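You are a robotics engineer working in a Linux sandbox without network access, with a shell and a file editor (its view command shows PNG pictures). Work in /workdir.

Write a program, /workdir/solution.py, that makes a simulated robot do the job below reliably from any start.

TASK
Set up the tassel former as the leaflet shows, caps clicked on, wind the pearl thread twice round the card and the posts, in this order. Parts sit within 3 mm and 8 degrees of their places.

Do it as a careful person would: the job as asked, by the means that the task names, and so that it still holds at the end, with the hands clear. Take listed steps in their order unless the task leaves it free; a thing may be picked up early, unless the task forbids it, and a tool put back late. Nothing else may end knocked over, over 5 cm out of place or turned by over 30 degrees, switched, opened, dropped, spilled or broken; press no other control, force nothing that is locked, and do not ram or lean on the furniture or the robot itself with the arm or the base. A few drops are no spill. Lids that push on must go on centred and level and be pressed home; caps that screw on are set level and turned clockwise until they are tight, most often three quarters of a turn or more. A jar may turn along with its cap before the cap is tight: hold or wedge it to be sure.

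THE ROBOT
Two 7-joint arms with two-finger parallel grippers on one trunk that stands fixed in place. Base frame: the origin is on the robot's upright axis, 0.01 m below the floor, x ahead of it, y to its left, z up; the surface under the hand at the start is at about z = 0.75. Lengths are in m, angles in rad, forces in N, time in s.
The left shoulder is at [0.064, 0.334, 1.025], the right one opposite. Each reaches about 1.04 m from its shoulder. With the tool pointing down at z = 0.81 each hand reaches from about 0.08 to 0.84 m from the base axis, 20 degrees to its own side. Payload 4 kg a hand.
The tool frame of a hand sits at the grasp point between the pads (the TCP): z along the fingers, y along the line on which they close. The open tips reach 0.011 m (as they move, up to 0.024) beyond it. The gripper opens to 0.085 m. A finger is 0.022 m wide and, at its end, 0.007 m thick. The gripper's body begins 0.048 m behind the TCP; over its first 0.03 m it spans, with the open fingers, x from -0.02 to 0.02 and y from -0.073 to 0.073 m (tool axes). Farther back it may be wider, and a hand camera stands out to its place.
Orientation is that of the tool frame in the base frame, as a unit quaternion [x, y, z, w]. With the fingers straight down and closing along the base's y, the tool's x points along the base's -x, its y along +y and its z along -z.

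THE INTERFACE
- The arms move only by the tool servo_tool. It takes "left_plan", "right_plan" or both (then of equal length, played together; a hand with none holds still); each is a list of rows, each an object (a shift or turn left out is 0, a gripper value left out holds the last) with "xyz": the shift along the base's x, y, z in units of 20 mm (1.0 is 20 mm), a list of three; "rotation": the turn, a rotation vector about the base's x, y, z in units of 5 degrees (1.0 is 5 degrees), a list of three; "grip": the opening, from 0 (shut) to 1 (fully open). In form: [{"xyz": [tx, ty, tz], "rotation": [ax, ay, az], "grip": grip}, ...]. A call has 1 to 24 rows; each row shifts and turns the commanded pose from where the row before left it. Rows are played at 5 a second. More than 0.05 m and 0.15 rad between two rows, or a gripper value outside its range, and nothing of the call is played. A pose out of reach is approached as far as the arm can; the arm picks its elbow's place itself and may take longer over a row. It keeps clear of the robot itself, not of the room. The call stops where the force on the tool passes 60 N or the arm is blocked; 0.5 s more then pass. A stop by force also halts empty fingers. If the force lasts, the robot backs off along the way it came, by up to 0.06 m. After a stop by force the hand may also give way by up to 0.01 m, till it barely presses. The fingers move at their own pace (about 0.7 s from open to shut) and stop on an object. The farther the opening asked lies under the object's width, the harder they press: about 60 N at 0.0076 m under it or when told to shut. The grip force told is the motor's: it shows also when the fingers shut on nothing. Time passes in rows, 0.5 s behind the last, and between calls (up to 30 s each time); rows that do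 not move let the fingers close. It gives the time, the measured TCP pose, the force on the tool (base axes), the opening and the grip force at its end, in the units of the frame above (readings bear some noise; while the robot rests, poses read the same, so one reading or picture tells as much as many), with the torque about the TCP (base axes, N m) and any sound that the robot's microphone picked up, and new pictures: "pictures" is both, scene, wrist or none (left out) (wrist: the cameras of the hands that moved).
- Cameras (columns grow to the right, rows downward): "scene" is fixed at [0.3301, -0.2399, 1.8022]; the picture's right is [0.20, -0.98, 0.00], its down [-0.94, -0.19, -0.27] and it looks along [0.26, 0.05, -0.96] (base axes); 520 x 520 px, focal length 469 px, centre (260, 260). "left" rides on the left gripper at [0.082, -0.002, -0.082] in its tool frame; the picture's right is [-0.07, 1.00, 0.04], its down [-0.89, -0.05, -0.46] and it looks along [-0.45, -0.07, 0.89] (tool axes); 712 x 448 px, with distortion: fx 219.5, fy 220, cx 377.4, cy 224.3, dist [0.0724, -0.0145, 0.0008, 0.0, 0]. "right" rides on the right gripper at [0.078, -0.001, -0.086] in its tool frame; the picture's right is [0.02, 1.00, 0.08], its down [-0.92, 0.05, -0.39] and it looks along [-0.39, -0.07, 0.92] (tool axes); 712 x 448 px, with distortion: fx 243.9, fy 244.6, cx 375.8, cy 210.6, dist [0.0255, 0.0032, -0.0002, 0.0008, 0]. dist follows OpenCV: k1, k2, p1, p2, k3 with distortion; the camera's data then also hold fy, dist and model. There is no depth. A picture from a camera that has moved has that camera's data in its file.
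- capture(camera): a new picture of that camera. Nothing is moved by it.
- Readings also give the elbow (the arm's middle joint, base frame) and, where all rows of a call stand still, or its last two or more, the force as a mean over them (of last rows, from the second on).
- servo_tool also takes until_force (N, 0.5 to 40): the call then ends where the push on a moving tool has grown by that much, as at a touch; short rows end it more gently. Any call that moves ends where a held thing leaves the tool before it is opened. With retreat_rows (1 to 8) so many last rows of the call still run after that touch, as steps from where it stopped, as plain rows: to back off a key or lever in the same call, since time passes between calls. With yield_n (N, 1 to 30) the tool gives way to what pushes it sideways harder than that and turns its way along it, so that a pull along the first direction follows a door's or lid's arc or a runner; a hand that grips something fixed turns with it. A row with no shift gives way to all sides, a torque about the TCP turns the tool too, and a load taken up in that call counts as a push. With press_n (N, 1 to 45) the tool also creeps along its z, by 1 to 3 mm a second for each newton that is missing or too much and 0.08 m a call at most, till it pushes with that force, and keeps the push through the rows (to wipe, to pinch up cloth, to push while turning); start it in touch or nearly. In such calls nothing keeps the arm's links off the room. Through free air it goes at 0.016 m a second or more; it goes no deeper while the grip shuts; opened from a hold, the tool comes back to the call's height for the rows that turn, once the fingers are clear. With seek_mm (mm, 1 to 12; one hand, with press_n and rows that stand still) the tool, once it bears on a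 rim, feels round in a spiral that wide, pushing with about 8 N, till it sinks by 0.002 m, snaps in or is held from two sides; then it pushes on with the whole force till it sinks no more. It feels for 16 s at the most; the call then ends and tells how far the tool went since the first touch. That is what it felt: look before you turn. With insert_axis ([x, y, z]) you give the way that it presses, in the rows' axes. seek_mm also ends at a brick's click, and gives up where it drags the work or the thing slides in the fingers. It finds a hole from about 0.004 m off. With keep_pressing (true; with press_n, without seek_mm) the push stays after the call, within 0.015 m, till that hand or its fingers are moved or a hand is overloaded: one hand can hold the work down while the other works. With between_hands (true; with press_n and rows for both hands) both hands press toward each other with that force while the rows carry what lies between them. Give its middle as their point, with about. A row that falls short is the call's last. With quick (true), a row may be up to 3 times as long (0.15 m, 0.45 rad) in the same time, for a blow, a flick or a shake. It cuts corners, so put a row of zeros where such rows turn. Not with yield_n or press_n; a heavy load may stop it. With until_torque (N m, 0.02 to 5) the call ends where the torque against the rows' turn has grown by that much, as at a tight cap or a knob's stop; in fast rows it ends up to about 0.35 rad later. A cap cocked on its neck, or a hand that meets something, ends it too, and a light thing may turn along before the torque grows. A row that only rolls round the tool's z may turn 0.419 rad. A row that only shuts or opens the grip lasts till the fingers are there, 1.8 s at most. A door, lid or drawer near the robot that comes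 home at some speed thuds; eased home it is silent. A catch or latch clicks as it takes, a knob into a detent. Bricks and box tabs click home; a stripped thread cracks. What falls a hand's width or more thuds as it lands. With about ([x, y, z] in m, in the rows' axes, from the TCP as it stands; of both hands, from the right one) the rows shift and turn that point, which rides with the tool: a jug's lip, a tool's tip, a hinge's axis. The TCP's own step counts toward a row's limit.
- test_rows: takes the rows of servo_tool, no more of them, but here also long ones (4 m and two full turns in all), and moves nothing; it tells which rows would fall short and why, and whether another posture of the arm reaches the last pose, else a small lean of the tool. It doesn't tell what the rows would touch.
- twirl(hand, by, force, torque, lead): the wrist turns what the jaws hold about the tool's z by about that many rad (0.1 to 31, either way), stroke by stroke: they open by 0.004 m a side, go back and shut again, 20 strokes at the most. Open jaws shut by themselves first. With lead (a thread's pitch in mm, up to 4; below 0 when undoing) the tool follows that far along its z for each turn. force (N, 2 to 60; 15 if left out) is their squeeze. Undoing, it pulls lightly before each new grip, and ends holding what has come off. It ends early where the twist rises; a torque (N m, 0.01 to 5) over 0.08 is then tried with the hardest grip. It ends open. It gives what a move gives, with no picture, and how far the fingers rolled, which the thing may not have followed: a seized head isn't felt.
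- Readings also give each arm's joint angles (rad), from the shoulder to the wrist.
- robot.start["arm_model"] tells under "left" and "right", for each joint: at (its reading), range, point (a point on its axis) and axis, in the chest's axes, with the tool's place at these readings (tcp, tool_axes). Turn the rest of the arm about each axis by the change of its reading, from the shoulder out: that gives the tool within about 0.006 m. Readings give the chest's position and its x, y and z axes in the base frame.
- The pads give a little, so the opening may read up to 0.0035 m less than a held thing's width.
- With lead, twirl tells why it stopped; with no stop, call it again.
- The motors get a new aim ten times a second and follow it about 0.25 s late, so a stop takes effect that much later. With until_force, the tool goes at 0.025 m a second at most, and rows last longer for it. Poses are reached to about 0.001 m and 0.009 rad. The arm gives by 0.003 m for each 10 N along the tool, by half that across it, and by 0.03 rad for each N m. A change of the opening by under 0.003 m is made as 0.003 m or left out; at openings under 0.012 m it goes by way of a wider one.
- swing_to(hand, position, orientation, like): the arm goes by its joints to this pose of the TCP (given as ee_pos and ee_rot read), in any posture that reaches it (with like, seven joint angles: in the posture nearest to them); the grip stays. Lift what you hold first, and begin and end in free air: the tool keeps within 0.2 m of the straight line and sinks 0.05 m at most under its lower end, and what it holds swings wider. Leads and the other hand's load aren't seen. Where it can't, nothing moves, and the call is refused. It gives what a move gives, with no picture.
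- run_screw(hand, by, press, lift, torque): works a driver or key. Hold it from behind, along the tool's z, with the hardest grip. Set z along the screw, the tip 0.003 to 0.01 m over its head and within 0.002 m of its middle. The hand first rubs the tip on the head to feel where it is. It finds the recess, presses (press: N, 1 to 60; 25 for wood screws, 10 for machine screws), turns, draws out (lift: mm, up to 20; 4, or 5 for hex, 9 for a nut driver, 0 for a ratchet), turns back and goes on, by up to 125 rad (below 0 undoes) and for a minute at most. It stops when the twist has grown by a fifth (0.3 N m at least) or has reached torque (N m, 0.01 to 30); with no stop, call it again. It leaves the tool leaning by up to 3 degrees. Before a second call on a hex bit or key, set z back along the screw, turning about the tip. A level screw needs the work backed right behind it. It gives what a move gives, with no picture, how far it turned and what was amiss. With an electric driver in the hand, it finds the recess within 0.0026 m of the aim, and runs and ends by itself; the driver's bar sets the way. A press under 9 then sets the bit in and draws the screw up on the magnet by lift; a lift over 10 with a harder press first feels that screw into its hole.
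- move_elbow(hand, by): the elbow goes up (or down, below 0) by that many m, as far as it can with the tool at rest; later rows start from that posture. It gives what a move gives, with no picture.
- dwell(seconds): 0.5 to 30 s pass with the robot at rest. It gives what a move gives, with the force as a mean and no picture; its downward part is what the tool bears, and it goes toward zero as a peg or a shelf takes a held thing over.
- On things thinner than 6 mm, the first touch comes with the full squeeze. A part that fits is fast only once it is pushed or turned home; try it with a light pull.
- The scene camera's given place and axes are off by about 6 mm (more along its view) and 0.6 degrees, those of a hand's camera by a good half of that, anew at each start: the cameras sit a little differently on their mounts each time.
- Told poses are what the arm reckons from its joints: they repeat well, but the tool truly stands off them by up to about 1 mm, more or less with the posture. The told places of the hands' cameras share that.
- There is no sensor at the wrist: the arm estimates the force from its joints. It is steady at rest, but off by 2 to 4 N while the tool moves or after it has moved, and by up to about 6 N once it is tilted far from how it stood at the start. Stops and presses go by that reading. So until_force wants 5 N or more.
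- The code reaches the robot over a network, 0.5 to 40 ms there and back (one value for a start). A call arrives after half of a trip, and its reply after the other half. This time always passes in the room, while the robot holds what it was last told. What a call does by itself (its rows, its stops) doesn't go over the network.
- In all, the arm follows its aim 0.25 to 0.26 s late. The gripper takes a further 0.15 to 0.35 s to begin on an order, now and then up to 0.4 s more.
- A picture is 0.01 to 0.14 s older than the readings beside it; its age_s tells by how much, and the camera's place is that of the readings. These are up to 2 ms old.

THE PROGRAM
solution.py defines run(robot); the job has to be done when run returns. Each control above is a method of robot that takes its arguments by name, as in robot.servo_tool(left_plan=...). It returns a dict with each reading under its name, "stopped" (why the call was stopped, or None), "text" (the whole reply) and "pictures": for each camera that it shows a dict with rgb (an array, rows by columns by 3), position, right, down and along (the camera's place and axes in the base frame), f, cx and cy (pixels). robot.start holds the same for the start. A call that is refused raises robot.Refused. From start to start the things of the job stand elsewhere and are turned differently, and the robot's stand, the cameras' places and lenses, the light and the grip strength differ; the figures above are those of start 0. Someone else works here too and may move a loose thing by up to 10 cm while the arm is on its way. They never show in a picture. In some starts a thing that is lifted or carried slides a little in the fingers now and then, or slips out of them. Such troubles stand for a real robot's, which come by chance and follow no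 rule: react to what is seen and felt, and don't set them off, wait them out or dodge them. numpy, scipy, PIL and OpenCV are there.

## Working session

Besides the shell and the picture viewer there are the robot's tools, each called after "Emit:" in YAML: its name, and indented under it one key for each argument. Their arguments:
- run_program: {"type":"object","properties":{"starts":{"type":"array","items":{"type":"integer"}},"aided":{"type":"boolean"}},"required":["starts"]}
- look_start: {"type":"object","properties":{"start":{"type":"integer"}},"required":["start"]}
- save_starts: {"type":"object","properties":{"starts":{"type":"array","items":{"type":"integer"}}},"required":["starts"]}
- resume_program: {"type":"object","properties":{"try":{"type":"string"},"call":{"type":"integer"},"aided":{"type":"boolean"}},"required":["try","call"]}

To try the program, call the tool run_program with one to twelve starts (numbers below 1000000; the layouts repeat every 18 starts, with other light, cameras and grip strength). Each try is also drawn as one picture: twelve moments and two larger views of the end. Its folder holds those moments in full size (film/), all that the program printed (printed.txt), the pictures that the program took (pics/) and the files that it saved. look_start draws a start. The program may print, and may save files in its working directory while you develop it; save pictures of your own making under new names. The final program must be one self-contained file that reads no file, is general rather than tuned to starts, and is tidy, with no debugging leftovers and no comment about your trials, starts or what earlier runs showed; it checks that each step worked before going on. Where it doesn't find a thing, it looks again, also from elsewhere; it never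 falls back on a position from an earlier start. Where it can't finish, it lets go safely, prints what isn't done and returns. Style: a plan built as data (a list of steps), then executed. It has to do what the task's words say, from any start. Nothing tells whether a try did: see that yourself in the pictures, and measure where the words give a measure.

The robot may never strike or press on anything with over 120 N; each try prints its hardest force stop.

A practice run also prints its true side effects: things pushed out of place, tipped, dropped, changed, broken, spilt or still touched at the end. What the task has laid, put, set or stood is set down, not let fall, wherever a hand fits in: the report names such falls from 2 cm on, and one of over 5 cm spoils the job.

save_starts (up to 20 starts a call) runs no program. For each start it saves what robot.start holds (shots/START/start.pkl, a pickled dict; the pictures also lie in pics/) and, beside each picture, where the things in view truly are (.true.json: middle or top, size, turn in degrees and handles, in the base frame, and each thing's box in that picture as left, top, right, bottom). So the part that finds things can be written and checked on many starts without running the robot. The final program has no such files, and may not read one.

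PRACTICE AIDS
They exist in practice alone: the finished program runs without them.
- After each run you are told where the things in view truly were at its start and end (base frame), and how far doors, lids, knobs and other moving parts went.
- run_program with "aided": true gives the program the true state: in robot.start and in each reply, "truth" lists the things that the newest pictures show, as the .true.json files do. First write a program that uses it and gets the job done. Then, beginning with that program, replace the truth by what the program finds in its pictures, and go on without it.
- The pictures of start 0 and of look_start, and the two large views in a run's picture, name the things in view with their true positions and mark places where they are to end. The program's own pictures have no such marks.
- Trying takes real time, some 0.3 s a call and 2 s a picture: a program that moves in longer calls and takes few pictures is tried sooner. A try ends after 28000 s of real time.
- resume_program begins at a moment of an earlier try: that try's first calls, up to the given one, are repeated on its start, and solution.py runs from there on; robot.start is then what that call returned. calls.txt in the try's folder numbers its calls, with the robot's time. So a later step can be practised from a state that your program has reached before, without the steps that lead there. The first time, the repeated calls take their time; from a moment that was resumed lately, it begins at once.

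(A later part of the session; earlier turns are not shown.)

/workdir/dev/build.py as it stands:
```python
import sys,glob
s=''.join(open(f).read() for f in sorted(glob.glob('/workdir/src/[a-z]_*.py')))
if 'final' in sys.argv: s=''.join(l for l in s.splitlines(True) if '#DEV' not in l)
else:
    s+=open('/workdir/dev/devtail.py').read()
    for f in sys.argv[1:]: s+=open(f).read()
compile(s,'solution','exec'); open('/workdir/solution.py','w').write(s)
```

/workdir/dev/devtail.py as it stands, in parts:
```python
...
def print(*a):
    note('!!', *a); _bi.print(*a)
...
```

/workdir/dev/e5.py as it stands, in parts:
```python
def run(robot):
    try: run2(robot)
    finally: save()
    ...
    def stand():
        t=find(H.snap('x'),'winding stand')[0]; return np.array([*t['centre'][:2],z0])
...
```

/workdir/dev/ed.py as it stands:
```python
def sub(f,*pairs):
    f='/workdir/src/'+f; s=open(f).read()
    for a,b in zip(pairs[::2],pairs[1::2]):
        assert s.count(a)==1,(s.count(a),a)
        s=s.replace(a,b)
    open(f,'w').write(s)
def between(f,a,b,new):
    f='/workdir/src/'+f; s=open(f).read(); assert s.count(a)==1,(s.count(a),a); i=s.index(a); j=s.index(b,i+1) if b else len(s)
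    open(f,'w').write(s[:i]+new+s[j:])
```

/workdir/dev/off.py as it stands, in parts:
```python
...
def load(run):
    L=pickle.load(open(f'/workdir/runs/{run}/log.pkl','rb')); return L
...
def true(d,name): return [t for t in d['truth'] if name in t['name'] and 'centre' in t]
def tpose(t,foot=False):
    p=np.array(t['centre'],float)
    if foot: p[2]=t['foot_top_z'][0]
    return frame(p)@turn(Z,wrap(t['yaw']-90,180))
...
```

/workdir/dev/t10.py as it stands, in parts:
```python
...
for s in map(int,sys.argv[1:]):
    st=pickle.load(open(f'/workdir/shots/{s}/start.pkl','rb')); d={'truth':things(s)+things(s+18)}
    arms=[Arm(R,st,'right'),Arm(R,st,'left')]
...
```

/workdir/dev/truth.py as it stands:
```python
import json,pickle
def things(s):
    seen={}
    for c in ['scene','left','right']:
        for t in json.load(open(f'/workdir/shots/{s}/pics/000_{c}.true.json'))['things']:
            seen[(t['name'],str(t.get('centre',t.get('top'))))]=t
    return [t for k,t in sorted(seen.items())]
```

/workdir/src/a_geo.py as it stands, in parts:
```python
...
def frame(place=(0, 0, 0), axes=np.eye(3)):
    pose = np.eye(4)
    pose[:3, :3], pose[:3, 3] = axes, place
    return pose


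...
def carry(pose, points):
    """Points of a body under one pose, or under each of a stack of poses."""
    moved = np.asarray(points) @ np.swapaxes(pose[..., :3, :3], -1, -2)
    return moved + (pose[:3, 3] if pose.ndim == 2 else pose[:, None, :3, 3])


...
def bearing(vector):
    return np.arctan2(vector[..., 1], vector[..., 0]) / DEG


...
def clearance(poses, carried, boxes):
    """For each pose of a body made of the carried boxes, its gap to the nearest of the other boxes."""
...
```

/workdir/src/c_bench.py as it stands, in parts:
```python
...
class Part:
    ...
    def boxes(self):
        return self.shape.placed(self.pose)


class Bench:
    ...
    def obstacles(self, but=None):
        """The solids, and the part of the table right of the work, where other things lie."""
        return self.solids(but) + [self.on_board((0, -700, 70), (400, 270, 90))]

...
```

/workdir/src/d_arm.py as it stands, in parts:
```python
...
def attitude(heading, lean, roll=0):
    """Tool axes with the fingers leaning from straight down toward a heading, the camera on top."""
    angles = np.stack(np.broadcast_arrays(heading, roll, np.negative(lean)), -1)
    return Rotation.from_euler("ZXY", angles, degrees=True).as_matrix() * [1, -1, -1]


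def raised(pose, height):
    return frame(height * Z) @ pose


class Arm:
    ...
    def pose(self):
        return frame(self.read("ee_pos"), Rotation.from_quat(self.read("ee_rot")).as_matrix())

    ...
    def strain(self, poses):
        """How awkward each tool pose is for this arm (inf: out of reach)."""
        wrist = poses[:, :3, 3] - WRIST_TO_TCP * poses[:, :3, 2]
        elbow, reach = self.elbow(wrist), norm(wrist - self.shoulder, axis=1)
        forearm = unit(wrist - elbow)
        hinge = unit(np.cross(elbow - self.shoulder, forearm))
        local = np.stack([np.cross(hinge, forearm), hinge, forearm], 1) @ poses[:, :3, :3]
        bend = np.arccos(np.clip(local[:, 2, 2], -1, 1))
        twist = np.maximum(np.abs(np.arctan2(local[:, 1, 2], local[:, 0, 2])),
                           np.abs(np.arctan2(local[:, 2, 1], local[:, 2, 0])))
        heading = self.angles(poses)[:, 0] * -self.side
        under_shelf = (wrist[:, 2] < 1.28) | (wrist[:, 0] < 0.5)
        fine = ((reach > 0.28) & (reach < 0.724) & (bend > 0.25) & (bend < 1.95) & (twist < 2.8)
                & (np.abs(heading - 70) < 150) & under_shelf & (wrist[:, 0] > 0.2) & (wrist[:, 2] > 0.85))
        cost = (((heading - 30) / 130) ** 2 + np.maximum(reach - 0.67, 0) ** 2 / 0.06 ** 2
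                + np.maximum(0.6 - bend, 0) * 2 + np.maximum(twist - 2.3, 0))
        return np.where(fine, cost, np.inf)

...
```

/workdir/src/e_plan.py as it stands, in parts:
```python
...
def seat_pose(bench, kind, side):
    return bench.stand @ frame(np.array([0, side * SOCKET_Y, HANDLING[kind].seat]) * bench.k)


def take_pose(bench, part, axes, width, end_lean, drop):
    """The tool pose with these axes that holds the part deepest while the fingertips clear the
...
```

```bash
cd /workdir/dev && sed -i 's/things(s)+things(s+18)/things(s)+things((s+18)%36)/' t10.py && cat >> t10.py <<'E'
    if s==4:
        for p in b.parts:
            if p.kind=='cap': p.pose=frame([0,0,0])
        p=[p for p in b.parts if p.kind=='card'][0]; p.pose=tpose(true(d,'lamin')[0]); p.seat=None; a=arms[1]
        print(p.place,b.stand[:3,3],bearing(p.pose[:3,0]))
        for l in range(35,80,5):
            T,_=take_pose(b,p,attitude(bearing(p.pose[:3,0])-90,l),0.002,l,0); put=seat_pose(b,'card',0)@inv(p.pose)@T
            print(l,a.strain(np.array([T,raised(T,.05),put,raised(put,.09)])),norm(carry(T,-WRIST_TO_TCP*Z)-a.shoulder),clearance(T[None],a.boxes(.009),b.obstacles(p))*1000,clearance(np.array([raised(put,h) for h in (0,.005,.01,.015,.02)]),a.boxes(.008),b.obstacles(p))*1000)
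E
time python3 t10.py 4 11 29 14 15 16 17 32 6
```

```text
4 r0.1 4,30>18,30 | r0.3 -13,30>18,30 | r1.0 12,40>18,40 | r1.4 98,40>18,40 | STAGEr0.5 94,20>40,20 | r1.1 15,25>33,25 | r1.2 0,15>63,15 6
[ 0.71 -0.26  0.79] [ 0.72 -0.08  0.75] 4.0
35 [ inf  inf 0.1  0.11] 0.7627943606231162 [42.24] [ 2.69  5.04  5.54  9.64 11.93]
40 [inf inf 0.1 0.1] 0.7484009862236679 [35.43] [ 2.03  4.86  6.64 10.47 11.94]
45 [inf inf 0.1 0.1] 0.7356112799665703 [22.8] [ 0.68  2.83  6.36  9.9  13.43]
50 [ inf  inf 0.21 0.1 ] 0.7246098561126262 [9.53] [-0.87  2.03  4.44  8.27 12.1 ]
55 [0.76 0.78 0.42 0.15] 0.7155646455063724 [-0.33] [-2.49  1.61  2.4   6.5   9.62]
60 [0.6  0.58 0.61 0.36] 0.7086205268665601 [-10.44] [-2.88 -0.34  2.03  4.59  7.62]
65 [0.5  0.46 0.73 0.55] 0.7038931579723422 [-22.28] [-2.88 -2.88  1.48  2.56  5.81]
70 [0.46 0.39 0.75 0.66] 0.7014635854647175 [-31.85] [-2.88 -2.88 -1.67  2.03  4.18]
75 [0.46 0.36 0.67 0.69] 0.7013742143414732 [-44.14] [-2.88 -2.88 -2.88  0.24  2.76]
11 r-0.0 5,30>13,30 | r0.2 -1,30>13,30 | r1.3 83,40>13,40 | l2.3 -21,35>-77,35 | r1.6 89,25>103,25 | r1.0 30,20>28,20 | r1.2 15,20>88,20 5
29 r-0.0 5,30>13,30 | r0.2 -1,30>13,30 | r1.3 83,40>13,40 | l2.3 -21,35>-77,35 | r1.5 89,20>103,20 | r1.0 30,20>28,20 | r1.2 15,20>88,20 5
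14 r0.1 2,30>0,30 | r0.3 -6,30>0,30 | r1.3 27,40>0,40 | r1.3 95,40>0,40 | r0.8 84,20>90,20 | r1.1 15,15>75,15 | STAGEl1.9 0,70>-20,-20 4
15 r0.1 -5,30>-21,30 | r0.3 -7,30>-21,30 | r1.2 27,40>-21,40 | r1.8 70,35>-21,39 | r0.7 83,20>69,20 | r0.9 15,20>54,20 | r1.1 0,20>69,20 5
16 r0.1 9,30>-4,30 | r0.2 0,30>-4,30 | r1.2 10,40>-4,40 | r1.6 109,40>-4,40 | r0.9 90,20>86,20 | r1.0 30,20>71,20 | r1.0 15,20>71,20 6
17 r0.0 22,30>20,30 | r0.1 6,30>20,30 | r1.4 56,40>20,40 | r1.4 -29,40>20,40 | r1.2 96,20>110,20 | r1.1 30,15>35,15 | r1.2 15,15>5,15 4
32 r0.1 2,30>0,30 | r0.3 -6,30>0,30 | r1.3 27,40>0,40 | r1.3 95,40>0,40 | r0.8 84,20>90,20 | r1.1 15,15>75,15 | STAGEl1.9 0,70>-40,-20 4
6 r0.1 -16,30>-2,30 | r0.2 -1,30>-2,30 | r1.6 50,35>-2,41 | STAGEr0.6 23,35>40,32 | r0.8 89,20>88,20 | r1.0 45,20>73,20 | r1.1 75,20>73,20 4
real	0m46.245s
user	0m46.220s
sys	0m0.196s
```

```bash
cd /workdir/dev && python3 - <<'E'
from ed import *
sub('d_arm.py','(reach < 0.724)','(reach < 0.728)')
E
cd /workdir && python3 dev/build.py
```

```text
(no output)
```

Emit:
run_program:
  starts: [0,2]
  aided: true

```text
start 0: the program ran to its end; ended at 182 s after 79 calls; force stops 0; side effects: none; picture: runs/009_start0/film.png
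truly, at the start (base frame, m): grooved post middle [0.647, -0.35, 0.815], turned 81.0 degrees; post collar middle [0.522, -0.25, 0.764], turned 148.0 degrees; grooved post middle [0.676, -0.425, 0.815], turned 94.0 degrees; post collar middle [0.496, -0.068, 0.764], turned -169.0 degrees; laminate former card middle [0.606, -0.401, 0.796], turned -86.0 degrees; red post cap middle [0.508, -0.388, 0.767], turned 145.0 degrees; red post cap middle [0.648, -0.517, 0.758], turned 19.0 degrees; pearl thread middle [0.758, 0.2, 0.753]; card top [0.619, -0.221, 0.831], turned 92.0 degrees; winding stand middle [0.62, -0.249, 0.776], turned -88.0 degrees; maroon winding board middle [0.598, -0.245, 0.763], turned -86.0 degrees; yellow thumb nut middle [0.728, -0.395, 1.406], turned 87.0 degrees
truly, at the end (base frame, m): grooved post middle [0.549, -0.278, 0.775], turned 100.0 degrees; post collar middle [0.522, -0.25, 0.764], turned 148.0 degrees; grooved post middle [0.676, -0.425, 0.815], turned 94.0 degrees; post collar middle [0.496, -0.068, 0.764], turned -169.0 degrees; laminate former card middle [0.606, -0.401, 0.796], turned -86.0 degrees; red post cap middle [0.508, -0.388, 0.767], turned 145.0 degrees; red post cap middle [0.648, -0.517, 0.758], turned 19.0 degrees; pearl thread middle [0.758, 0.2, 0.753]; card top [0.619, -0.221, 0.831], turned 92.0 degrees; winding stand middle [0.62, -0.249, 0.776], turned -88.0 degrees; maroon winding board middle [0.598, -0.245, 0.763], turned -86.0 degrees; former leaflet middle [0.853, -0.283, 0.882], turned -93.0 degrees; teal end bead middle [0.759, 0.327, 0.759], turned 110.0 degrees; reel holder middle [0.816, 0.067, 0.773], turned -121.0 degrees
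right post in its socket: there is no free way for the left hand
right post in its socket: there is no free way for the left hand
right post in its socket: there is no free way for the left hand
Not done: right post in its socket; left post in its socket; collar on the right post; collar on the left post; card in the grooves; cap clicked on the right post; cap clicked on the left post

start 2: the program ran to its end; ended at 453 s after 215 calls; force stops 0; side effects: the hand isn't clear of fm card; picture: runs/009_start2/film.png
truly, at the start (base frame, m): grooved post middle [0.673, -0.264, 0.8], turned 86.0 degrees; post collar middle [0.58, 0.04, 0.749], turned 84.0 degrees; grooved post middle [0.669, -0.325, 0.8], turned 86.0 degrees; post collar middle [0.487, -0.022, 0.739], turned -68.0 degrees; laminate former card middle [0.602, -0.29, 0.781], turned -94.0 degrees; red post cap middle [0.531, -0.11, 0.751], turned 33.0 degrees; red post cap middle [0.525, -0.412, 0.742], turned 81.0 degrees; pearl thread middle [0.761, 0.244, 0.737]; card top [0.631, -0.083, 0.817], turned 79.0 degrees; pink kurti middle [0.599, -0.666, 0.765], its own corners (two of the hem, then the upper outer ends) [[0.599, -0.586, 0.735], [0.603, -0.659, 0.735], [0.497, -0.708, 0.735], [0.679, -0.616, 0.735]], the middle of its top edge [0.57, -0.748, 0.739], 20% lying open; winding stand middle [0.625, -0.11, 0.76], turned -101.0 degrees; maroon winding board middle [0.616, -0.133, 0.747], turned -94.0 degrees; yellow thumb nut middle [0.722, -0.345, 1.39], turned 86.0 degrees
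truly, at the end (base frame, m): grooved post middle [0.62, -0.138, 0.815], turned 79.0 degrees; post collar middle [0.631, -0.083, 0.783], turned 78.0 degrees; grooved post middle [0.631, -0.083, 0.815], turned 79.0 degrees; post collar middle [0.62, -0.138, 0.783], turned -101.0 degrees; laminate former card middle [0.625, -0.11, 0.826], turned -102.0 degrees; red post cap middle [0.62, -0.138, 0.873], turned 32.0 degrees; red post cap middle [0.631, -0.083, 0.873], turned 80.0 degrees; pearl thread middle [0.761, 0.244, 0.737]; card top [0.631, -0.083, 0.817], turned 79.0 degrees; winding stand middle [0.626, -0.11, 0.76], turned -101.0 degrees; maroon winding board middle [0.617, -0.133, 0.747], turned -94.0 degrees; former leaflet middle [0.859, -0.174, 0.866], turned -94.0 degrees; teal end bead middle [0.657, 0.332, 0.743], turned 125.0 degrees; reel holder middle [0.893, 0.147, 0.757], turned -97.0 degrees
Done.
```

```bash
cd /workdir; cat runs/009_start2/log.txt; head -30 runs/009_start0/log.txt
```

```text
#0 == find the things
#18 stand <-0.5 -0.4 -0.7 y-0 t0/0> scale 0.94 [-1.54 -6.4 -1.07]
#18 survey post [0.87 0.78 0.64 0.62 0.20 0.01 -0.15] <-0.3 -0.1 0.1 y1 t0/0>
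#18 survey post [0.78 0.62 0.42 0.20 0.01 -0.15] <-0.2 0.1 -0.1 y0 t0/0>
#18 survey card [0.41 0.24 0.18 0.27 0.14 0.09 0.04 0.01] <0.1 -0.9 -1.0 y1 t2/2>
#18 survey cap [1.04 1.01 0.97 0.84] <-1.3 -0.5 0.4 y0 t7/0>
#18 survey cap [1.01 0.84 0.42] <-0.6 -0.5 -0.5 y0 t5/0>
#18 survey collar [1.02 0.90 0.64 0.14 0.10 -0.02 -0.06 -0.19 -0.25 -0.26 -0.28 -0.43 -0.44] <-1.1 0.3 -1.2 y1 t1/0>
#18 survey collar [0.81 0.64 0.28 0.14 0.10 -0.02 -0.06 -0.19 -0.25 -0.26 -0.28 -0.43 -0.44] <-1.2 -0.4 -0.3 y0 t1/0>
#32 survey reel [0.43 0.23 0.23 0.15 -0.47] <-0.6 3.6 1.5 y0 t3/0>
#32 survey bead [1.14 0.95 -0.07 -0.08] <-1.2 -0.3 -1.2 y0 t95/0>
#33 == right post in its socket
#37 inspect post [0.86] <-0.2 -0.1 0.3 y-0 t0/0>
#37  plan True right 0.21 [-4.2 30.0 0.09] [-11.2 30.1 0.00] 31.0 [-18.4 0.00 44.0]
#39  over <-0.4 -0.2 0.3 y0 t0/0> [0.40]
#41  gap 17.3 17.0 [-0.63 -1.07 0.12] <-0.4 -0.2 0.3 y0 t0/0 old>
#47  register <-0.2 -0.5 -0.6 y-0 t0/0> [-0.54 0.77 -0.27] [-0.01 -0.04 0.06] [0.92]
#47  held [-0.36 -0.15 0.65] [0.10 0.16 -0.08] <0.1 0.3 -0.2 y-2 t0/0> [0.46 0.52]
#49  lower [0 0] 6 left -0.21 [-0.31 0.71] [0.30 -1.30 0.80] <0.1 0.6 -25.6 y-2 t0/0 old>
#53  register <-0.5 -0.2 -0.6 y-0 t0/0> [-0.87 0.74 -0.61] [-0.01 -0.08 0.04] [0.89]
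#53  SEATED post <-0.9 0.2 -0.4 y-1 t0/0> [0.21 0.07 -0.17] [0.36 0.63]
#53 == left post in its socket
#59 inspect post [0.78] <-0.7 -0.7 -0.0 y-0 t0/0>
#59  plan True right 0.31 [-4.1 30.0 -0.30] [-11.0 30.0 0.00] 31.0 [-18.4 0.00 44.1]
#61  over <-0.5 -0.4 -0.0 y-0 t0/0> [0.44]
#63  gap 16.8 17.0 [0.49 0.25 0.78] <-0.5 -0.4 -0.0 y-0 t0/0 old>
#69  register <0.0 -0.4 -0.4 y-0 t0/0> [-0.40 0.73 0.01] [-0.04 -0.08 0.02] [0.75]
#69  held [0.44 -0.05 -0.67] [0.01 0.31 0.04] <-0.3 -0.0 0.7 y-0 t0/0> [0.43 0.70]
#71  lower [0 0] 6 left 0.76 [-0.21 0.10] [0.90 -1.70 0.30] <0.4 -0.7 -25.5 y-0 t0/0 old>
#75  register <-0.1 -0.5 -0.3 y0 t0/0> [-0.36 0.64 -0.33] [-0.07 -0.06 0.06] [0.75]
#75  SEATED post <0.2 0.1 -0.1 y0 t0/0> [-0.14 0.05 0.95] [0.39 0.86]
#75 == collar on the right post
#79 inspect collar [0.47] <-1.0 -0.5 -0.1 y1 t2/0>
#79  search [0.47 0.36 0.34 0.32 0.30 0.24 0.20 0.17 0.17 0.16 0.14 0.13 0.06 -0.03 -0.08 -0.10 -0.11 -0.12 -0.13 -0.15 -0.17 -0.19 -0.25] <-1.0 -0.4 -0.2 y1 t2/0>
#79  plan True right 1.14 [22.9 40.0 -0.06] [-10.9 41.5 0.00] 49.1 [-4.0 -0.00 23.0]
#82  over <-0.7 -0.6 -0.2 y1 t2/0> [0.93]
#84  gap 35.3 35.1 [0.48 0.74 0.39] <-0.7 -0.6 -0.2 y1 t2/0 old>
#91  register <-0.6 -0.9 -0.3 y-0 t0/0> [-0.76 0.42 -0.29] [-0.06 -0.10 0.00] [0.69]
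#91  held [0.13 -0.09 0.70] [-0.08 -3.8 0.03] <-0.5 -0.6 -0.6 y0 t4/2> [0.86 0.44]
#93  lower [0 0] 6 left 80.9 [0.88 -0.89] [-0.30 -1.50 1.70] <-0.3 -1.3 -18.8 y-0 t0/2 old>
#94  lower [0 0] 10 left 80.5 [-0.02 0.41] [-0.70 -1.50 1.50] <-0.9 0.1 -19.1 y-0 t1/2 old>
#95  lower [0 0] 15 left 78.7 [0.18 1.01] [-0.80 -1.30 0.30] <-0.7 0.7 -20.9 y-0 t1/2 old>
#99  register <-0.1 -0.9 -0.3 y-0 t0/0> [-0.51 0.41 -0.27] [-0.06 -0.08 0.06] [0.62]
#99  held [0.78 0.18 0.02] [0.21 10.1 -0.11] <0.7 -0.6 -0.3 y0 t10/6> [0.83 0.42]
#102  register <-0.4 -1.9 -0.4 y-1 t0/0> [-0.56 0.11 0.21] [-0.07 -0.01 -0.04] [0.66]
#102  held [-0.17 0.26 -0.00] [-0.02 -6.5 0.00] <-0.9 -0.6 -0.6 y-0 t7/5> [0.88 0.51]
#104  lower [0 0] 6 left 80.6 [0.65 0.57] [0.50 0.70 -1.40] <-0.3 -0.8 -20.1 y-1 t1/5 old>
#105  lower [0 0] 10 left 0.27 [0.95 0.47] [0.50 -2.0 7.1] <-0.1 -0.9 -100.5 y-0 t0/5 old>
#109  register <-0.2 -0.5 -0.2 y-0 t0/0> [-0.60 0.60 -0.30] [-0.06 -0.11 0.06] [0.81]
#109  SEATED collar <-0.7 -0.0 -0.6 y-0 t0/0> [-0.12 -0.07 -0.06] [0.54 0.28]
#109 == collar on the left post
#115 inspect collar [0.96] <-0.0 -0.5 -1.6 y-0 t3/0>
#115  plan True right 1.44 [-6.2 40.0 -0.79] [-11.2 37.2 0.00] 49.1 [-4.0 -0.00 24.6]
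#117  over <-0.1 -0.5 -1.6 y-0 t3/0> [0.89]
#119  gap 34.8 35.1 [-0.05 0.93 -0.42] <-0.1 -0.5 -1.6 y-0 t3/0 old>
#125  register <-0.3 -1.2 -0.1 y-0 t0/0> [-0.32 0.41 0.10] [-0.08 -0.09 0.01] [0.67]
#125  held [-0.09 0.00 -0.53] [0.14 -5.6 -0.04] <-1.0 -0.7 -0.9 y-0 t5/3> [0.90 0.54]
#128  lower [0 0] 6 left 0.09 [-0.32 0.66] [0.30 -1.50 1.10] <9.9 54.9 -0.4 y-0 t0/0 old>
#132  register <0.1 -1.3 -0.2 y-0 t0/0> [-0.17 0.26 -0.26] [-0.07 -0.10 0.01] [0.86]
#132  SEATED collar <0.5 -0.7 -0.6 y-0 t0/0> [-0.45 -0.10 -0.23] [0.39 0.27]
#132 == card in the grooves
#138 inspect card [0.55] <-0.1 -0.2 -0.4 y-0 t2/2>
#138  search [0.57 0.34 -0.01 -0.01 -0.09 -0.25] <0.9 -1.7 -0.2 y-1 t2/2>
#138  plan True right 0.74 [85.5 20.0 -0.13] [78.8 21.8 0.00] 15.9 [-12.6 0.00 44.6]
#140  over <0.7 -1.8 -0.2 y-1 t2/2> [0.11]
#142  gap 1.90 1.89 [-0.63 0.14 -0.16] <0.7 -1.8 -0.2 y-1 t2/2 old>
#149  register <-0.2 -0.9 -0.1 y-0 t0/0> [-0.27 0.62 -0.05] [-0.07 -0.08 0.02] [0.86]
#149  held [0.64 0.09 0.70] [-0.30 0.89 -0.26] <-0.4 -0.2 -0.9 y-0 t1/2> [0.02 0.70]
#152  lower [0 0] 6 left 0.00 [0.41 0.21] [1.80 -0.40 0.30] <-0.8 -0.9 -87.2 y-0 t0/2 old>
#156  register <-0.1 -0.7 -0.2 y-0 t0/0> [-0.45 0.48 -0.10] [-0.05 -0.04 0.03] [0.82]
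#156  SEATED card <-0.1 -0.7 -0.2 y-0 t0/0> [-0.53 -0.19 -0.01] [0.15 0.36]
#156 == cap clicked on the right post
#166 inspect cap [1.10 1.01 0.91 0.94 0.95] <-0.1 -0.3 -0.2 y0 t4/0>
#166  plan True right 1.27 [51.8 15.0 4.3] [33.9 16.2 0.00] 36.6 [-7.3 0.00 19.3]
#168  over <-0.0 -0.3 -0.2 y0 t4/0> [0.96]
#170  gap 22.3 22.6 [-1.00 0.35 -0.72] <-0.0 -0.3 -0.2 y0 t4/0 old>
#176  register <-0.1 -0.6 -0.1 y0 t0/0> [-0.60 0.72 0.02] [-0.04 -0.05 0.06] [0.88]
#176  held [-0.42 0.04 0.31] [-0.33 -2.1 0.25] <-0.3 -0.0 -1.0 y0 t2/4> [0.61 -0.01]
#178  lower [0 0] 6 left 1.70 [0.33 -0.10] [1.20 -1.00 1.90] <-0.1 0.7 -13.3 y0 t0/4 old>
#180    heard/stop snap None
#180  click snap [3.4 1.40 -3.2] [-3.5 -1.00 44.0] None <-0.1 -0.6 -0.1 y0 t0/0 old>
#184  register <0.2 -0.4 -0.1 y-0 t0/0> [-0.21 0.54 -0.16] [-0.04 -0.07 0.07] [0.87]
#184  SEATED cap <-0.1 0.0 -0.9 y0 t0/0> [0.01 0.12 0.06] [0.72 0.27]
#184 == cap clicked on the left post
#195 inspect cap [0.94 0.93 0.77 0.80 0.80] <-0.5 0.4 -0.5 y0 t5/0>
#195  plan True right 1.15 [45.1 15.0 0.00] [64.0 20.3 0.00] 36.6 [-6.2 0.00 18.2]
#198  over <-0.2 0.3 -0.5 y0 t5/0> [0.89]
#200  gap 22.3 22.6 [-0.45 -0.65 -0.05] <-0.2 0.3 -0.5 y0 t5/0 old>
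#207  register <0.4 -0.2 -0.1 y-0 t0/0> [-0.16 0.93 -0.22] [-0.05 -0.05 0.06] [0.80]
#207  held [0.90 0.33 -1.19] [0.20 0.37 -0.32] <1.0 0.2 1.1 y0 t1/6> [0.57 0.00]
#209  lower [0 0] 6 left 3.3 [0.66 -0.59] [0.60 -2.4 2.5] <1.4 -0.2 -12.6 y0 t0/6 old>
#211    heard/stop snap None
#211  click snap [4.3 0.70 -2.3] [-3.8 -3.2 44.7] None <0.4 -0.2 -0.1 y-0 t0/0 old>
#215  register <-0.6 0.1 -0.1 y-0 t0/0> [-0.17 1.30 -0.02] [-0.05 -0.03 0.04] [0.79]
#215  SEATED cap <-0.1 0.6 -0.9 y-0 t0/0> [-0.03 -0.39 0.56] [0.78 0.12]
#215 !! Done.
#215 END clock 453.3 cpu 61.8 wall 599.3
#0 == find the things
#19 stand <0.7 0.7 -2.1 y-0 t0/0> scale 0.93 [0.67 -4.3 0.59]
#19 survey post [0.86 0.86 0.65 0.49 0.27 0.16 0.01 -0.01 -0.13 -0.16 -0.17 -0.20 -0.21 -0.24] <0.6 0.1 -1.6 y1 t0/0>
#19 survey post [0.86 0.77 0.27 0.27 0.16 0.01 -0.01 -0.13 -0.16 -0.17 -0.20 -0.21 -0.24] <0.1 0.1 -1.1 y1 t0/0>
#19 survey card [0.27 0.32 0.13 0.17 0.17 0.11 0.09 0.08 0.08 0.06 -0.05 -0.05 -0.06 -0.15] None
#19 survey cap [1.02 0.94 0.73] <0.3 0.3 -1.7 y-0 t2/0>
#19 survey cap [0.96 0.73 0.07] <0.1 1.7 -1.4 y0 t14/0>
#19 survey collar [0.94 0.80 0.59 0.01 0.01 0.00 -0.05 -0.06 -0.06 -0.25 -0.27 -0.36 -0.39] <0.4 1.1 -1.1 y-0 t1/0>
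#19 survey collar [0.71 0.59 0.02 0.01 0.01 0.00 -0.05 -0.06 -0.06 -0.25 -0.27 -0.36 -0.39] <0.0 1.1 -1.8 y1 t2/0>
#33 survey reel [0.15 0.25 0.10 0.04 -0.53] None
#33 survey bead [1.05 0.86] <1.3 1.7 -1.6 y-0 t90/0>
#34 == right post in its socket
#38 inspect post [0.98] <0.5 0.3 -0.9 y-1 t0/0>
#38  plan True right 0.03 [-9.9 30.0 0.12] [1.88 30.0 0.00] 30.7 [-18.1 0.00 43.6]
#40  over <0.6 0.3 -0.9 y-0 t0/0> [0.63]
#42  gap 16.7 16.7 [0.20 -0.17 0.34] <0.6 0.3 -0.9 y-0 t0/0 old>
#44 !! right post in its socket: there is no free way for the left hand
#51 inspect post [0.61] <1.1 -0.1 -16.5 y-1 t1/0>
#55 inspect post [0.66] <1.1 0.1 -15.9 y-1 t0/0>
#55  plan True right -0.05 [1.19 30.0 0.19] [1.88 29.9 0.00] 30.7 [-18.0 0.00 43.6]
#57  over <1.0 -0.1 -15.9 y-0 t0/0> [0.29]
#59  gap 16.7 16.7 [0.64 -0.22 0.66] <1.0 -0.1 -15.9 y-0 t0/0 old>
#61 !! right post in its socket: there is no free way for the left hand
#67 inspect post [0.60] <0.9 0.0 -17.4 y-1 t0/0>
#71 inspect post [0.65] <0.8 0.1 -16.3 y-0 t0/0>
#71  plan True right -0.05 [1.53 30.0 0.39] [1.88 30.1 0.00] 30.7 [-18.1 0.00 43.5]
#73  over <0.8 0.2 -16.3 y0 t0/0> [0.27]
#75  gap 16.7 16.7 [-0.48 -0.23 -0.41] <0.8 0.2 -16.3 y0 t0/0 old>
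#77 !! right post in its socket: there is no free way for the left hand
#79 !! Not done: right post in its socket; left post in its socket; collar on the right post; collar on the left post; card in the grooves; cap clicked on the right post; cap clicked on the left post
```

```bash
cd /workdir && ls runs/009_start2 && cat > dev/ims.py <<'E'
import sys,pickle,cv2,numpy as np,os
# ims.py run[:tag[:from-to]] ...
ims=[]
for a in sys.argv[1:]:
    r,tag,rng=(a.split(':')+['',''])[:3]; lo,hi=map(int,(rng or '0-9999').split('-'))
    ims+=[im for n,t,im in pickle.load(open('/workdir/runs/%s_start%s/ims.pkl'%tuple(r.split('_')),'rb')) if tag in t and lo<=n<=hi]
c=min(8,len(ims)); ims+=[ims[0]*0]*(-len(ims)%c)
cv2.imwrite('/workdir/v/a.png',np.vstack([np.hstack(ims[i:i+c]) for i in range(0,len(ims),c)])[...,::-1])
E
python3 dev/ims.py 009_2
```

```text
calls.txt
film
film.png
ims.pkl
log.txt
pics
printed.txt
rec.pkl
solution.py
```

View /workdir/v/a.png

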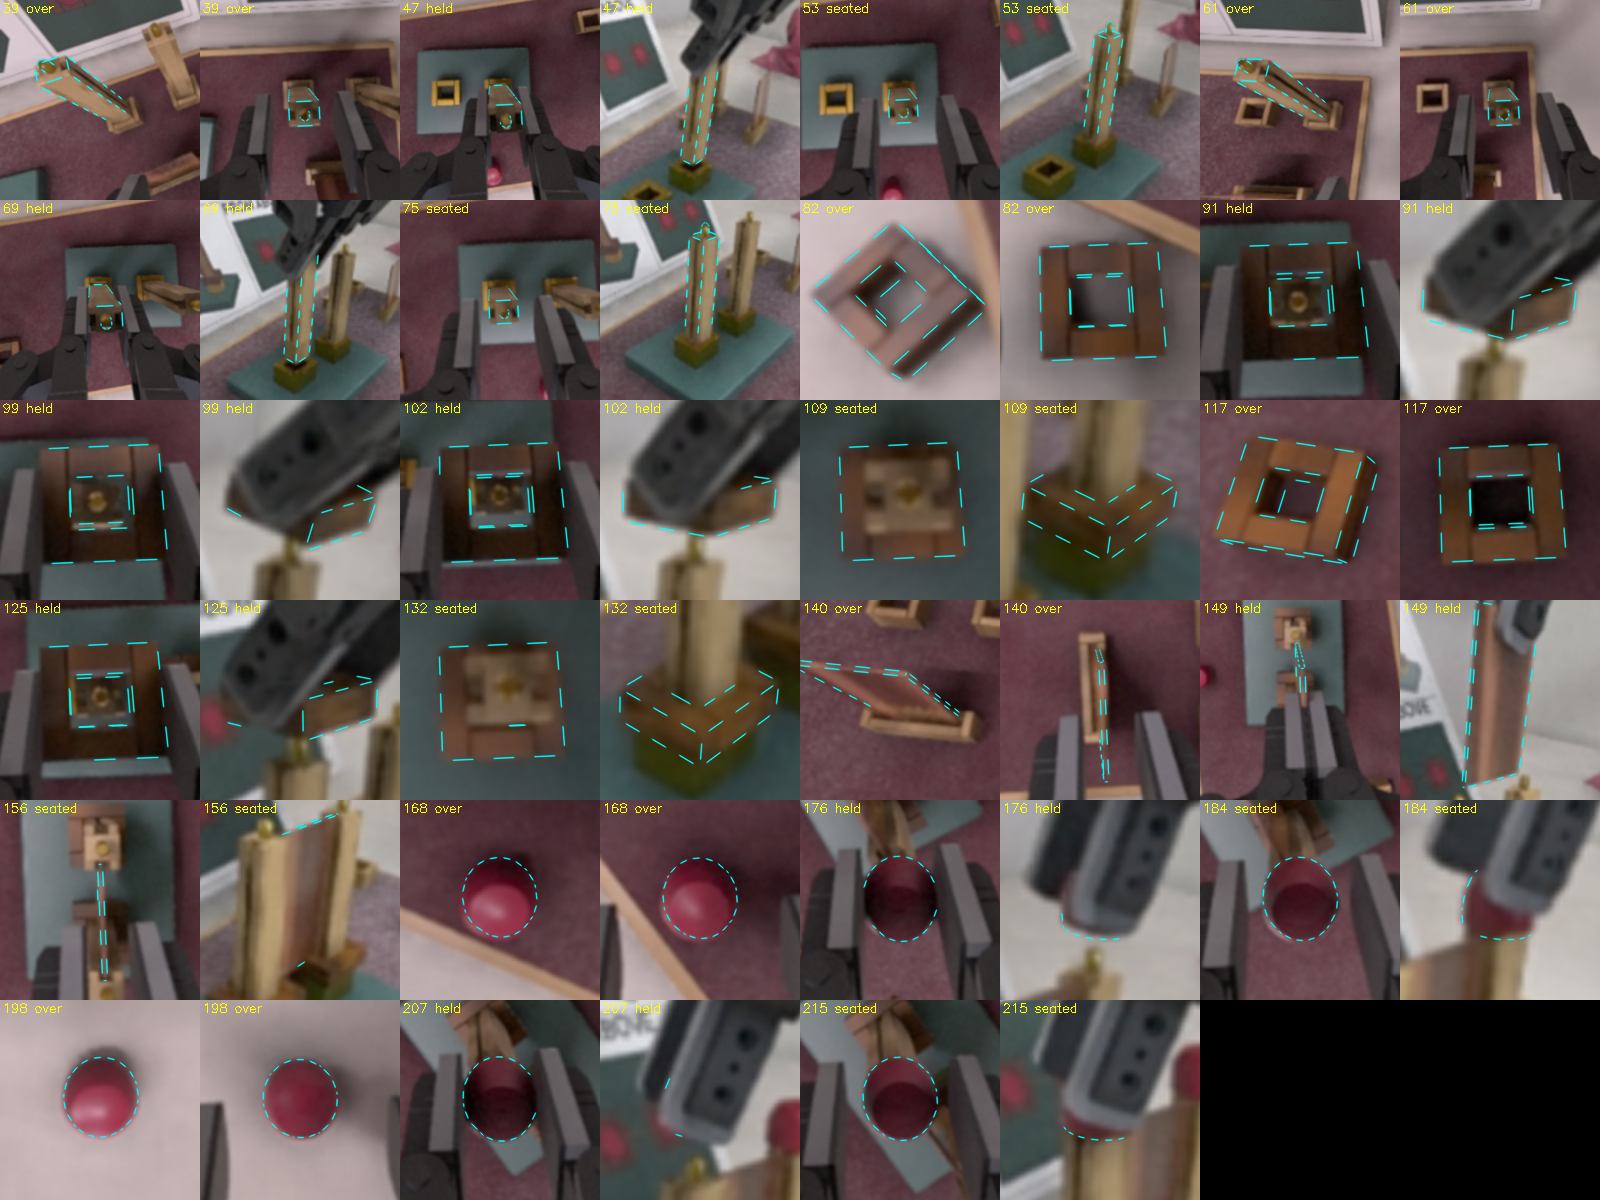

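```bash
cd /workdir && cat > dev/rec.py <<'E'
import sys,pickle,numpy as np
np.set_printoptions(precision=1,suppress=True,linewidth=200)
R=pickle.load(open('/workdir/runs/%s_start%s/rec.pkl'%tuple(sys.argv[1].split('_')),'rb'))
for n in range(int(sys.argv[2]),int(sys.argv[3])+1):
    name,kw,r=R[n]; h=kw.get('hand') or kw.get('camera') or ('left' if 'left_plan' in kw else 'right')
    if name=='capture': print(n,'capture',h); continue
    rows=kw.get(h+'_plan',[]); s=sum((np.array(x.get('xyz',[0,0,0.])) for x in rows),np.zeros(3))*20
    print(n,name[:5],h[0],len(rows),s,{k:v for k,v in kw.items() if 'plan' not in k and k not in('like','orientation','position','hand')},'->',np.array(r[h+'_ee_pos'])*1000,np.array(r[h+'_ft_force']),round(r[h+'_finger_gap']*1000,1),r[h+'_grasp_force'],str(r['stopped'])[:50] if r['stopped'] else '',r.get('heard',''),[k for k in r if 'reach' in k] or '',*([np.array(r[h+'_joint angles'])] if 'j' in sys.argv else []))
E
python3 dev/rec.py 009_2 176 186; python3 dev/rec.py 009_2 207 215;  python3 dev/rec.py 009_2 84 106
python3 - <<'E'
import pickle
R=pickle.load(open('/workdir/runs/009_start2/rec.pkl','rb'))
print([t for t in R[90][2]['truth'] if 'collar' in t['name']][0])
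E
```

```text
176 capture left
177 servo r 1 [-0.6  0.2  1.2] {} -> [ 620.4 -137.3  907. ] [ 0.8 -0.7 -1.4] 22.3 26.7   
178 servo r 13 [ -0.2  -0.2 -18.7] {'until_force': 6} -> [ 620.5 -137.6  894. ] [ 1.2 -1.   1.9] 22.3 26.8 stopped in row 13 (right hand): the force on the t  
179 servo r 1 [0. 0. 0.] {} -> [ 620.5 -137.6  894.1] [ 1.2 -1.1  1.5] 22.3 67.1   
180 servo r 8 [0. 0. 0.] {'press_n': 45, 'insert_axis': [0, 0, -1]} -> [ 623.9 -136.2  890.9] [-3.5 -1.  44. ] 22.3 67.1  snap 
181 servo r 1 [0. 0. 0.] {} -> [ 623.8 -136.   891.5] [ 0.4 -2.3 -0.9] 29.5 0.0   
182 servo r 4 [ 0.  0. 37.] {} -> [ 619.8 -137.6  899.4] [ 0.6 -2.5 -2.3] 29.5 0.1   
183 capture right
184 capture left
185 move_ l 0 [0. 0. 0.] {'by': 0.16761545857129423} -> [552.9  49.  865.3] [-0.2  3.4 -4.5] 85.2 0.1   ['left hand out of reach, approached as far as the arm can']
186 servo l 19 [-82.9 291.  124.7] {} -> [469.9 339.6 990.4] [-1.9  1.6 -2.5] 85.2 0.1   
207 capture left
208 servo r 1 [-0.1  0.3 -1.9] {} -> [629.6 -83.8 904.8] [ 0.  -0.8  0.6] 22.3 31.7   
209 servo r 13 [ -0.3   0.3 -19. ] {'until_force': 6} -> [630.  -84.1 893.1] [ 0.6 -2.4  2.5] 22.3 31.2 stopped in row 13 (right hand): the force on the t  
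210 servo r 1 [0. 0. 0.] {} -> [629.6 -83.7 892.7] [ 1.3 -2.8  2.2] 22.3 68.1   
211 servo r 8 [0. 0. 0.] {'press_n': 45, 'insert_axis': [0, 0, -1]} -> [633.9 -83.  890.4] [-3.8 -3.2 44.7] 22.3 67.9  snap 
212 servo r 1 [0. 0. 0.] {} -> [633.8 -83.  891.1] [-0.1 -1.1 -0.2] 30.0 0.0   
213 servo r 4 [ 0.   0.  37.5] {} -> [629.3 -83.4 896.9] [ 2.1 -0.9 -1.3] 30.0 0.0   
214 capture right
215 capture left
84 servo r 1 [0. 0. 0.] {} -> [475.9 -26.3 759.4] [ 1.2 -0.8  1.5] 35.3 68.9   
85 servo r 4 [ 0.  0. 30.] {} -> [475.9 -26.5 790. ] [ 1.1 -0.3 -0.6] 35.3 68.2   
86 move_ r 0 [0. 0. 0.] {'by': -0.16423187585860233} -> [476.2 -26.3 790. ] [-0.1 -0.3 -0.1] 35.3 68.9   
87 servo r 16 [ 132.  -109.6  112.6] {} -> [ 607.9 -136.4  901.5] [ 0.4 -1.1  0. ] 35.3 68.2   
88 servo l 19 [  82.8 -290.4 -125. ] {} -> [552.5  49.5 864.5] [ 1.1  2.4 -1.6] 85.2 0.1   
89 capture left
90 capture right
91 capture left
92 servo r 1 [-1.9  0.4 -0.1] {} -> [ 605.7 -135.3  902.8] [ 0.  -1.5 -1. ] 35.3 68.4   
93 servo r 24 [  0.   -0.6 -87. ] {'until_force': 6} -> [ 606.6 -136.8  883.1] [-0.3 -1.5  1.7] 35.3 68.6 stopped in row 12 (right hand): the force on the t  
94 servo r 22 [ -0.9   0.9 -84.9] {'until_force': 10} -> [ 605.7 -135.5  882.7] [-0.7 -1.5  1.5] 35.3 68.5 stopped in row 4 (right hand): the force on the to  
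95 servo r 21 [  0.   -0.4 -84.5] {'until_force': 15} -> [ 605.9 -134.9  880.9] [-0.8 -1.3  0.3] 35.3 68.6 stopped in row 4 (right hand): the force on the to  
96 servo r 3 [ 0.  0. 12.] {} -> [ 605.5 -136.   894.2] [-0.7  0.2 -2.3] 35.3 68.5   
97 servo r 2 [0.2 0.1 7.9] {} -> [ 604.9 -135.7  902. ] [-0.6 -1.5 -1.7] 35.3 68.6   
98 capture right
99 capture left
100 servo r 2 [ 4.4 -0.5  1.7] {} -> [ 609.2 -136.3  904. ] [ 0.  0. -1.] 35.3 68.5   
101 capture right
102 capture left
103 servo r 1 [-2.6 -0.2 -1.5] {} -> [ 606.8 -136.7  902.5] [ 1.1 -1.3  0. ] 35.3 68.2   
104 servo r 24 [ -0.2   0.2 -86.4] {'until_force': 6} -> [ 607.3 -135.9  883.1] [ 0.5  0.7 -1.4] 35.3 68.1 stopped in row 13 (right hand): the force on the t  
105 servo r 21 [ -0.7  -0.6 -84.6] {'until_force': 10} -> [ 607.6 -136.   802.8] [ 0.5 -2.   7.1] 35.3 68.4   
106 servo r 1 [0. 0. 0.] {} -> [ 607.4 -135.8  802.7] [-0.4 -1.4  0.7] 42.7 0.1   
{'name': 'post collar', 'centre': [0.58, 0.04, 0.749], 'size': [0.035, 0.031, 0.011], 'yaw': 84.0, 'tilt': 0, 'foot_top_z': [0.743, 0.754]}
```

```bash
cd /workdir && python3 - <<'E'
import pickle,numpy as np
np.set_printoptions(precision=1,suppress=True,linewidth=200)
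R=pickle.load(open('/workdir/runs/009_start2/rec.pkl','rb'))
for h in('right',):
    p=np.array(R[0][2][h+'_ee_pos'])*1000; cum=np.zeros(3)
    for n,(name,kw,r) in enumerate(R[:135]):
        if h+'_ee_pos' not in r: continue
        q=np.array(r[h+'_ee_pos'])*1000
        if h+'_plan' in kw:
            s=sum((np.array(x.get('xyz',[0,0,0.])) for x in kw[h+'_plan']),np.zeros(3))*20
            if r['stopped'] or 'press_n' in kw: cum*=0; print(n,'stop',end=' | ')
            else: cum+=q-p-s; print(n,round(np.linalg.norm(s)),cum,end=' | ')
        elif kw.get('hand')==h: cum*=0; print('\n',n,name,q-p,end=' | ')
        p=q
print(R[180][2]['text'][:1500])
E
```

```text
 2 swing_to [  5.5 -38.3 -48. ] | 3 295 [ 0.9 -1.   0.1] | 5 218 [ 0.1 -0.2  0.6] | 7 0 [ 0.5 -0.8  0.4] | 9 175 [-0.1  0.   0.6] | 
 11 move_elbow [0.  0.1 0.2] | 12 288 [ 0.1 -0.8  0.6] | 14 136 [-0.3 -1.1  1.4] | 
 16 move_elbow [-0.3  0.1 -1.2] | 17 140 [-0.5  0.3  0.5] | 19 310 [-0.3 -0.5  0.6] | 34 331 [-0.3  0.   0.7] | 36 144 [-0.3 -1.2  1.3] | 38 120 [-0.   0.2  0.3] | 40 39 [-0.7 -0.9  0.3] | 41 0 [-0.7 -0.9  0.4] | 42 30 [-0.5 -0.8  0.9] | 43 139 [-0.6 -0.1  0.9] | 48 1 [-0.7 -0.1  1.3] | 49 stop | 50 0 [ 0.2 -1.2  0.5] | 51 69 [ 0.5 -0.4  0.4] | 56 173 [ 0.5 -0.4  0.5] | 58 143 [ 0.3 -1.1  0.8] | 60 122 [-0.2 -0.5  0.2] | 62 39 [ 0.3 -0.4  1. ] | 63 0 [ 0.3 -0.3  1. ] | 64 30 [ 0.1 -1.3  0.6] | 65 247 [ 0.1 -0.7  0.9] | 70 1 [ 0.1 -1.   1.3] | 71 stop | 72 0 [ 0.1 -0.1  0.2] | 73 69 [-0.3  0.1  0.5] | 78 117 [ 0.8 -0.2 -0.8] | 
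 80 move_elbow [-0.1  0.4  0.5] | 81 216 [-0.6 -0.5 -0. ] | 83 40 [-0.3  0.7  0.5] | 84 0 [-0.2  0.2  0.4] | 85 30 [-0.2  0.   1. ] | 
 86 move_elbow [0.3 0.2 0. ] | 87 205 [-0.3 -0.5 -1.1] | 92 2 [-0.3  0.1 -0.4] | 93 stop | 94 stop | 95 stop | 96 12 [-0.4 -1.1  1.3] | 97 8 [-1.2 -0.9  1.1] | 100 5 [-1.3 -0.9  1.4] | 103 3 [-1.1 -1.2  1.5] | 104 stop | 105 85 [1.  0.5 4.3] | 106 0 [0.8 0.7 4.2] | 107 125 [0.2 0.2 0.8] | 112 274 [ 0.4 -0.4  0.5] | 114 143 [ 0.6 -0.3  1.1] | 116 117 [ 0.4 -0.1  1.4] | 118 40 [0.4 0.8 1. ] | 119 0 [0.3 0.9 1. ] | 120 30 [-0.4 -0.1  1.3] | 121 169 [-0.6  0.3  1.5] | 126 3 [0.1 0.5 1.2] | 127 86 [-0.2  1.2  0.8] | 128 stop | 129 0 [0. 0. 0.] | 130 125 [-0.1 -0.6 -0.2] | clock: 388.5
left_ee_pos: [0.5522, 0.049, 0.8656]
left_ee_rot: [0.624, -0.405, 0.56, 0.365]
left_ft_force: [0.1, 3.4, -2.2]
left_mean force: [0.17, 3.34, -2.11]
left_wrist_torque: [-0.8, -0.58, 0.21]
left_finger_gap: 0.0852
left_grasp_force: 0.1
left_joint angles: [-0.813, 1.902, -1.393, 2.032, 2.697, 0.14, -0.759]
left_elbow: [0.327, 0.6279, 0.894]
right_ee_pos: [0.6239, -0.1362, 0.8909]
right_ee_rot: [0.886, 0.431, 0.154, -0.077]
right_ft_force: [-3.5, -1.0, 44.0]
right_mean force: [-2.34, -1.16, 30.87]
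right_wrist_torque: [0.13, 0.24, 0.15]
right_finger_gap: 0.0223
right_grasp_force: 67.1
right_joint angles: [0.881, 1.019, 1.361, 1.552, 1.784, -1.382, -1.609]
right_elbow: [0.298, -0.0581, 1.2399]
right joints allow a turn about the tool's z of: [1.396, -5.411]
chest position: [-0.001, 0.0002, 1.0247]
chest axes: [[1.0, 0.0, 0.001], [0.0, 1.0, -0.0002], [-0.001, 0.0002, 1.0]]
heard: snap
```

```bash
cd /workdir && python3 dev/rec.py 009_2 186 197; grep -n "press_n" -B3 -A10 dev/e3.py dev/lib1.py | head -80; sed -n 178,184p runs/009_start2/calls.txt | cut -c1-300
```

```text
186 servo l 19 [-82.9 291.  124.7] {} -> [469.9 339.6 990.4] [-1.9  1.6 -2.5] 85.2 0.1   
187 servo r 24 [ -94.3 -160.   -80.5] {} -> [ 526.4 -297.3  818. ] [-1.1 -1.2 -0.1] 85.2 0.0   
188 servo r 1 [  0.    0.  -17.5] {} -> [ 526.1 -297.   800.4] [-0.1 -1.5  0.7] 85.2 0.1   
189 capture right
190 move_ r 0 [0. 0. 0.] {'by': 0.125222535798448} -> [ 526.6 -297.   801. ] [-0.5 -1.5 -0.6] 85.2 0.1   
191 servo r 19 [ -61.3 -323.9  140.2] {} -> [ 465.1 -620.9  941. ] [-0.2 -0.1 -0.8] 85.2 0.1   
192 capture right
193 move_ r 0 [0. 0. 0.] {'by': -0.06583902229035443} -> [ 465.  -620.7  940.5] [ 0.3 -1.4 -0.4] 85.2 0.1   
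194 servo r 16 [  53.1  204.9 -102.7] {} -> [ 518.2 -415.8  839. ] [-0.5 -1.5  0.5] 85.2 0.1   
195 capture right
196 move_ r 0 [0. 0. 0.] {'by': 0.08222845116028399} -> [ 518.2 -416.   839.3] [-0.2 -1.7 -0.9] 85.2 0.1   
197 servo r 13 [  7.2   5.3 -38.7] {} -> [ 525.8 -410.4  800.2] [ 0.9 -1.  -0.3] 36.7 0.1   
178 385.2 s servo_tool
179 386.4 s servo_tool
180 388.5 s servo_tool
181 390.4 s servo_tool
182 391.8 s servo_tool
183 391.8 s capture
184 391.8 s capture
```

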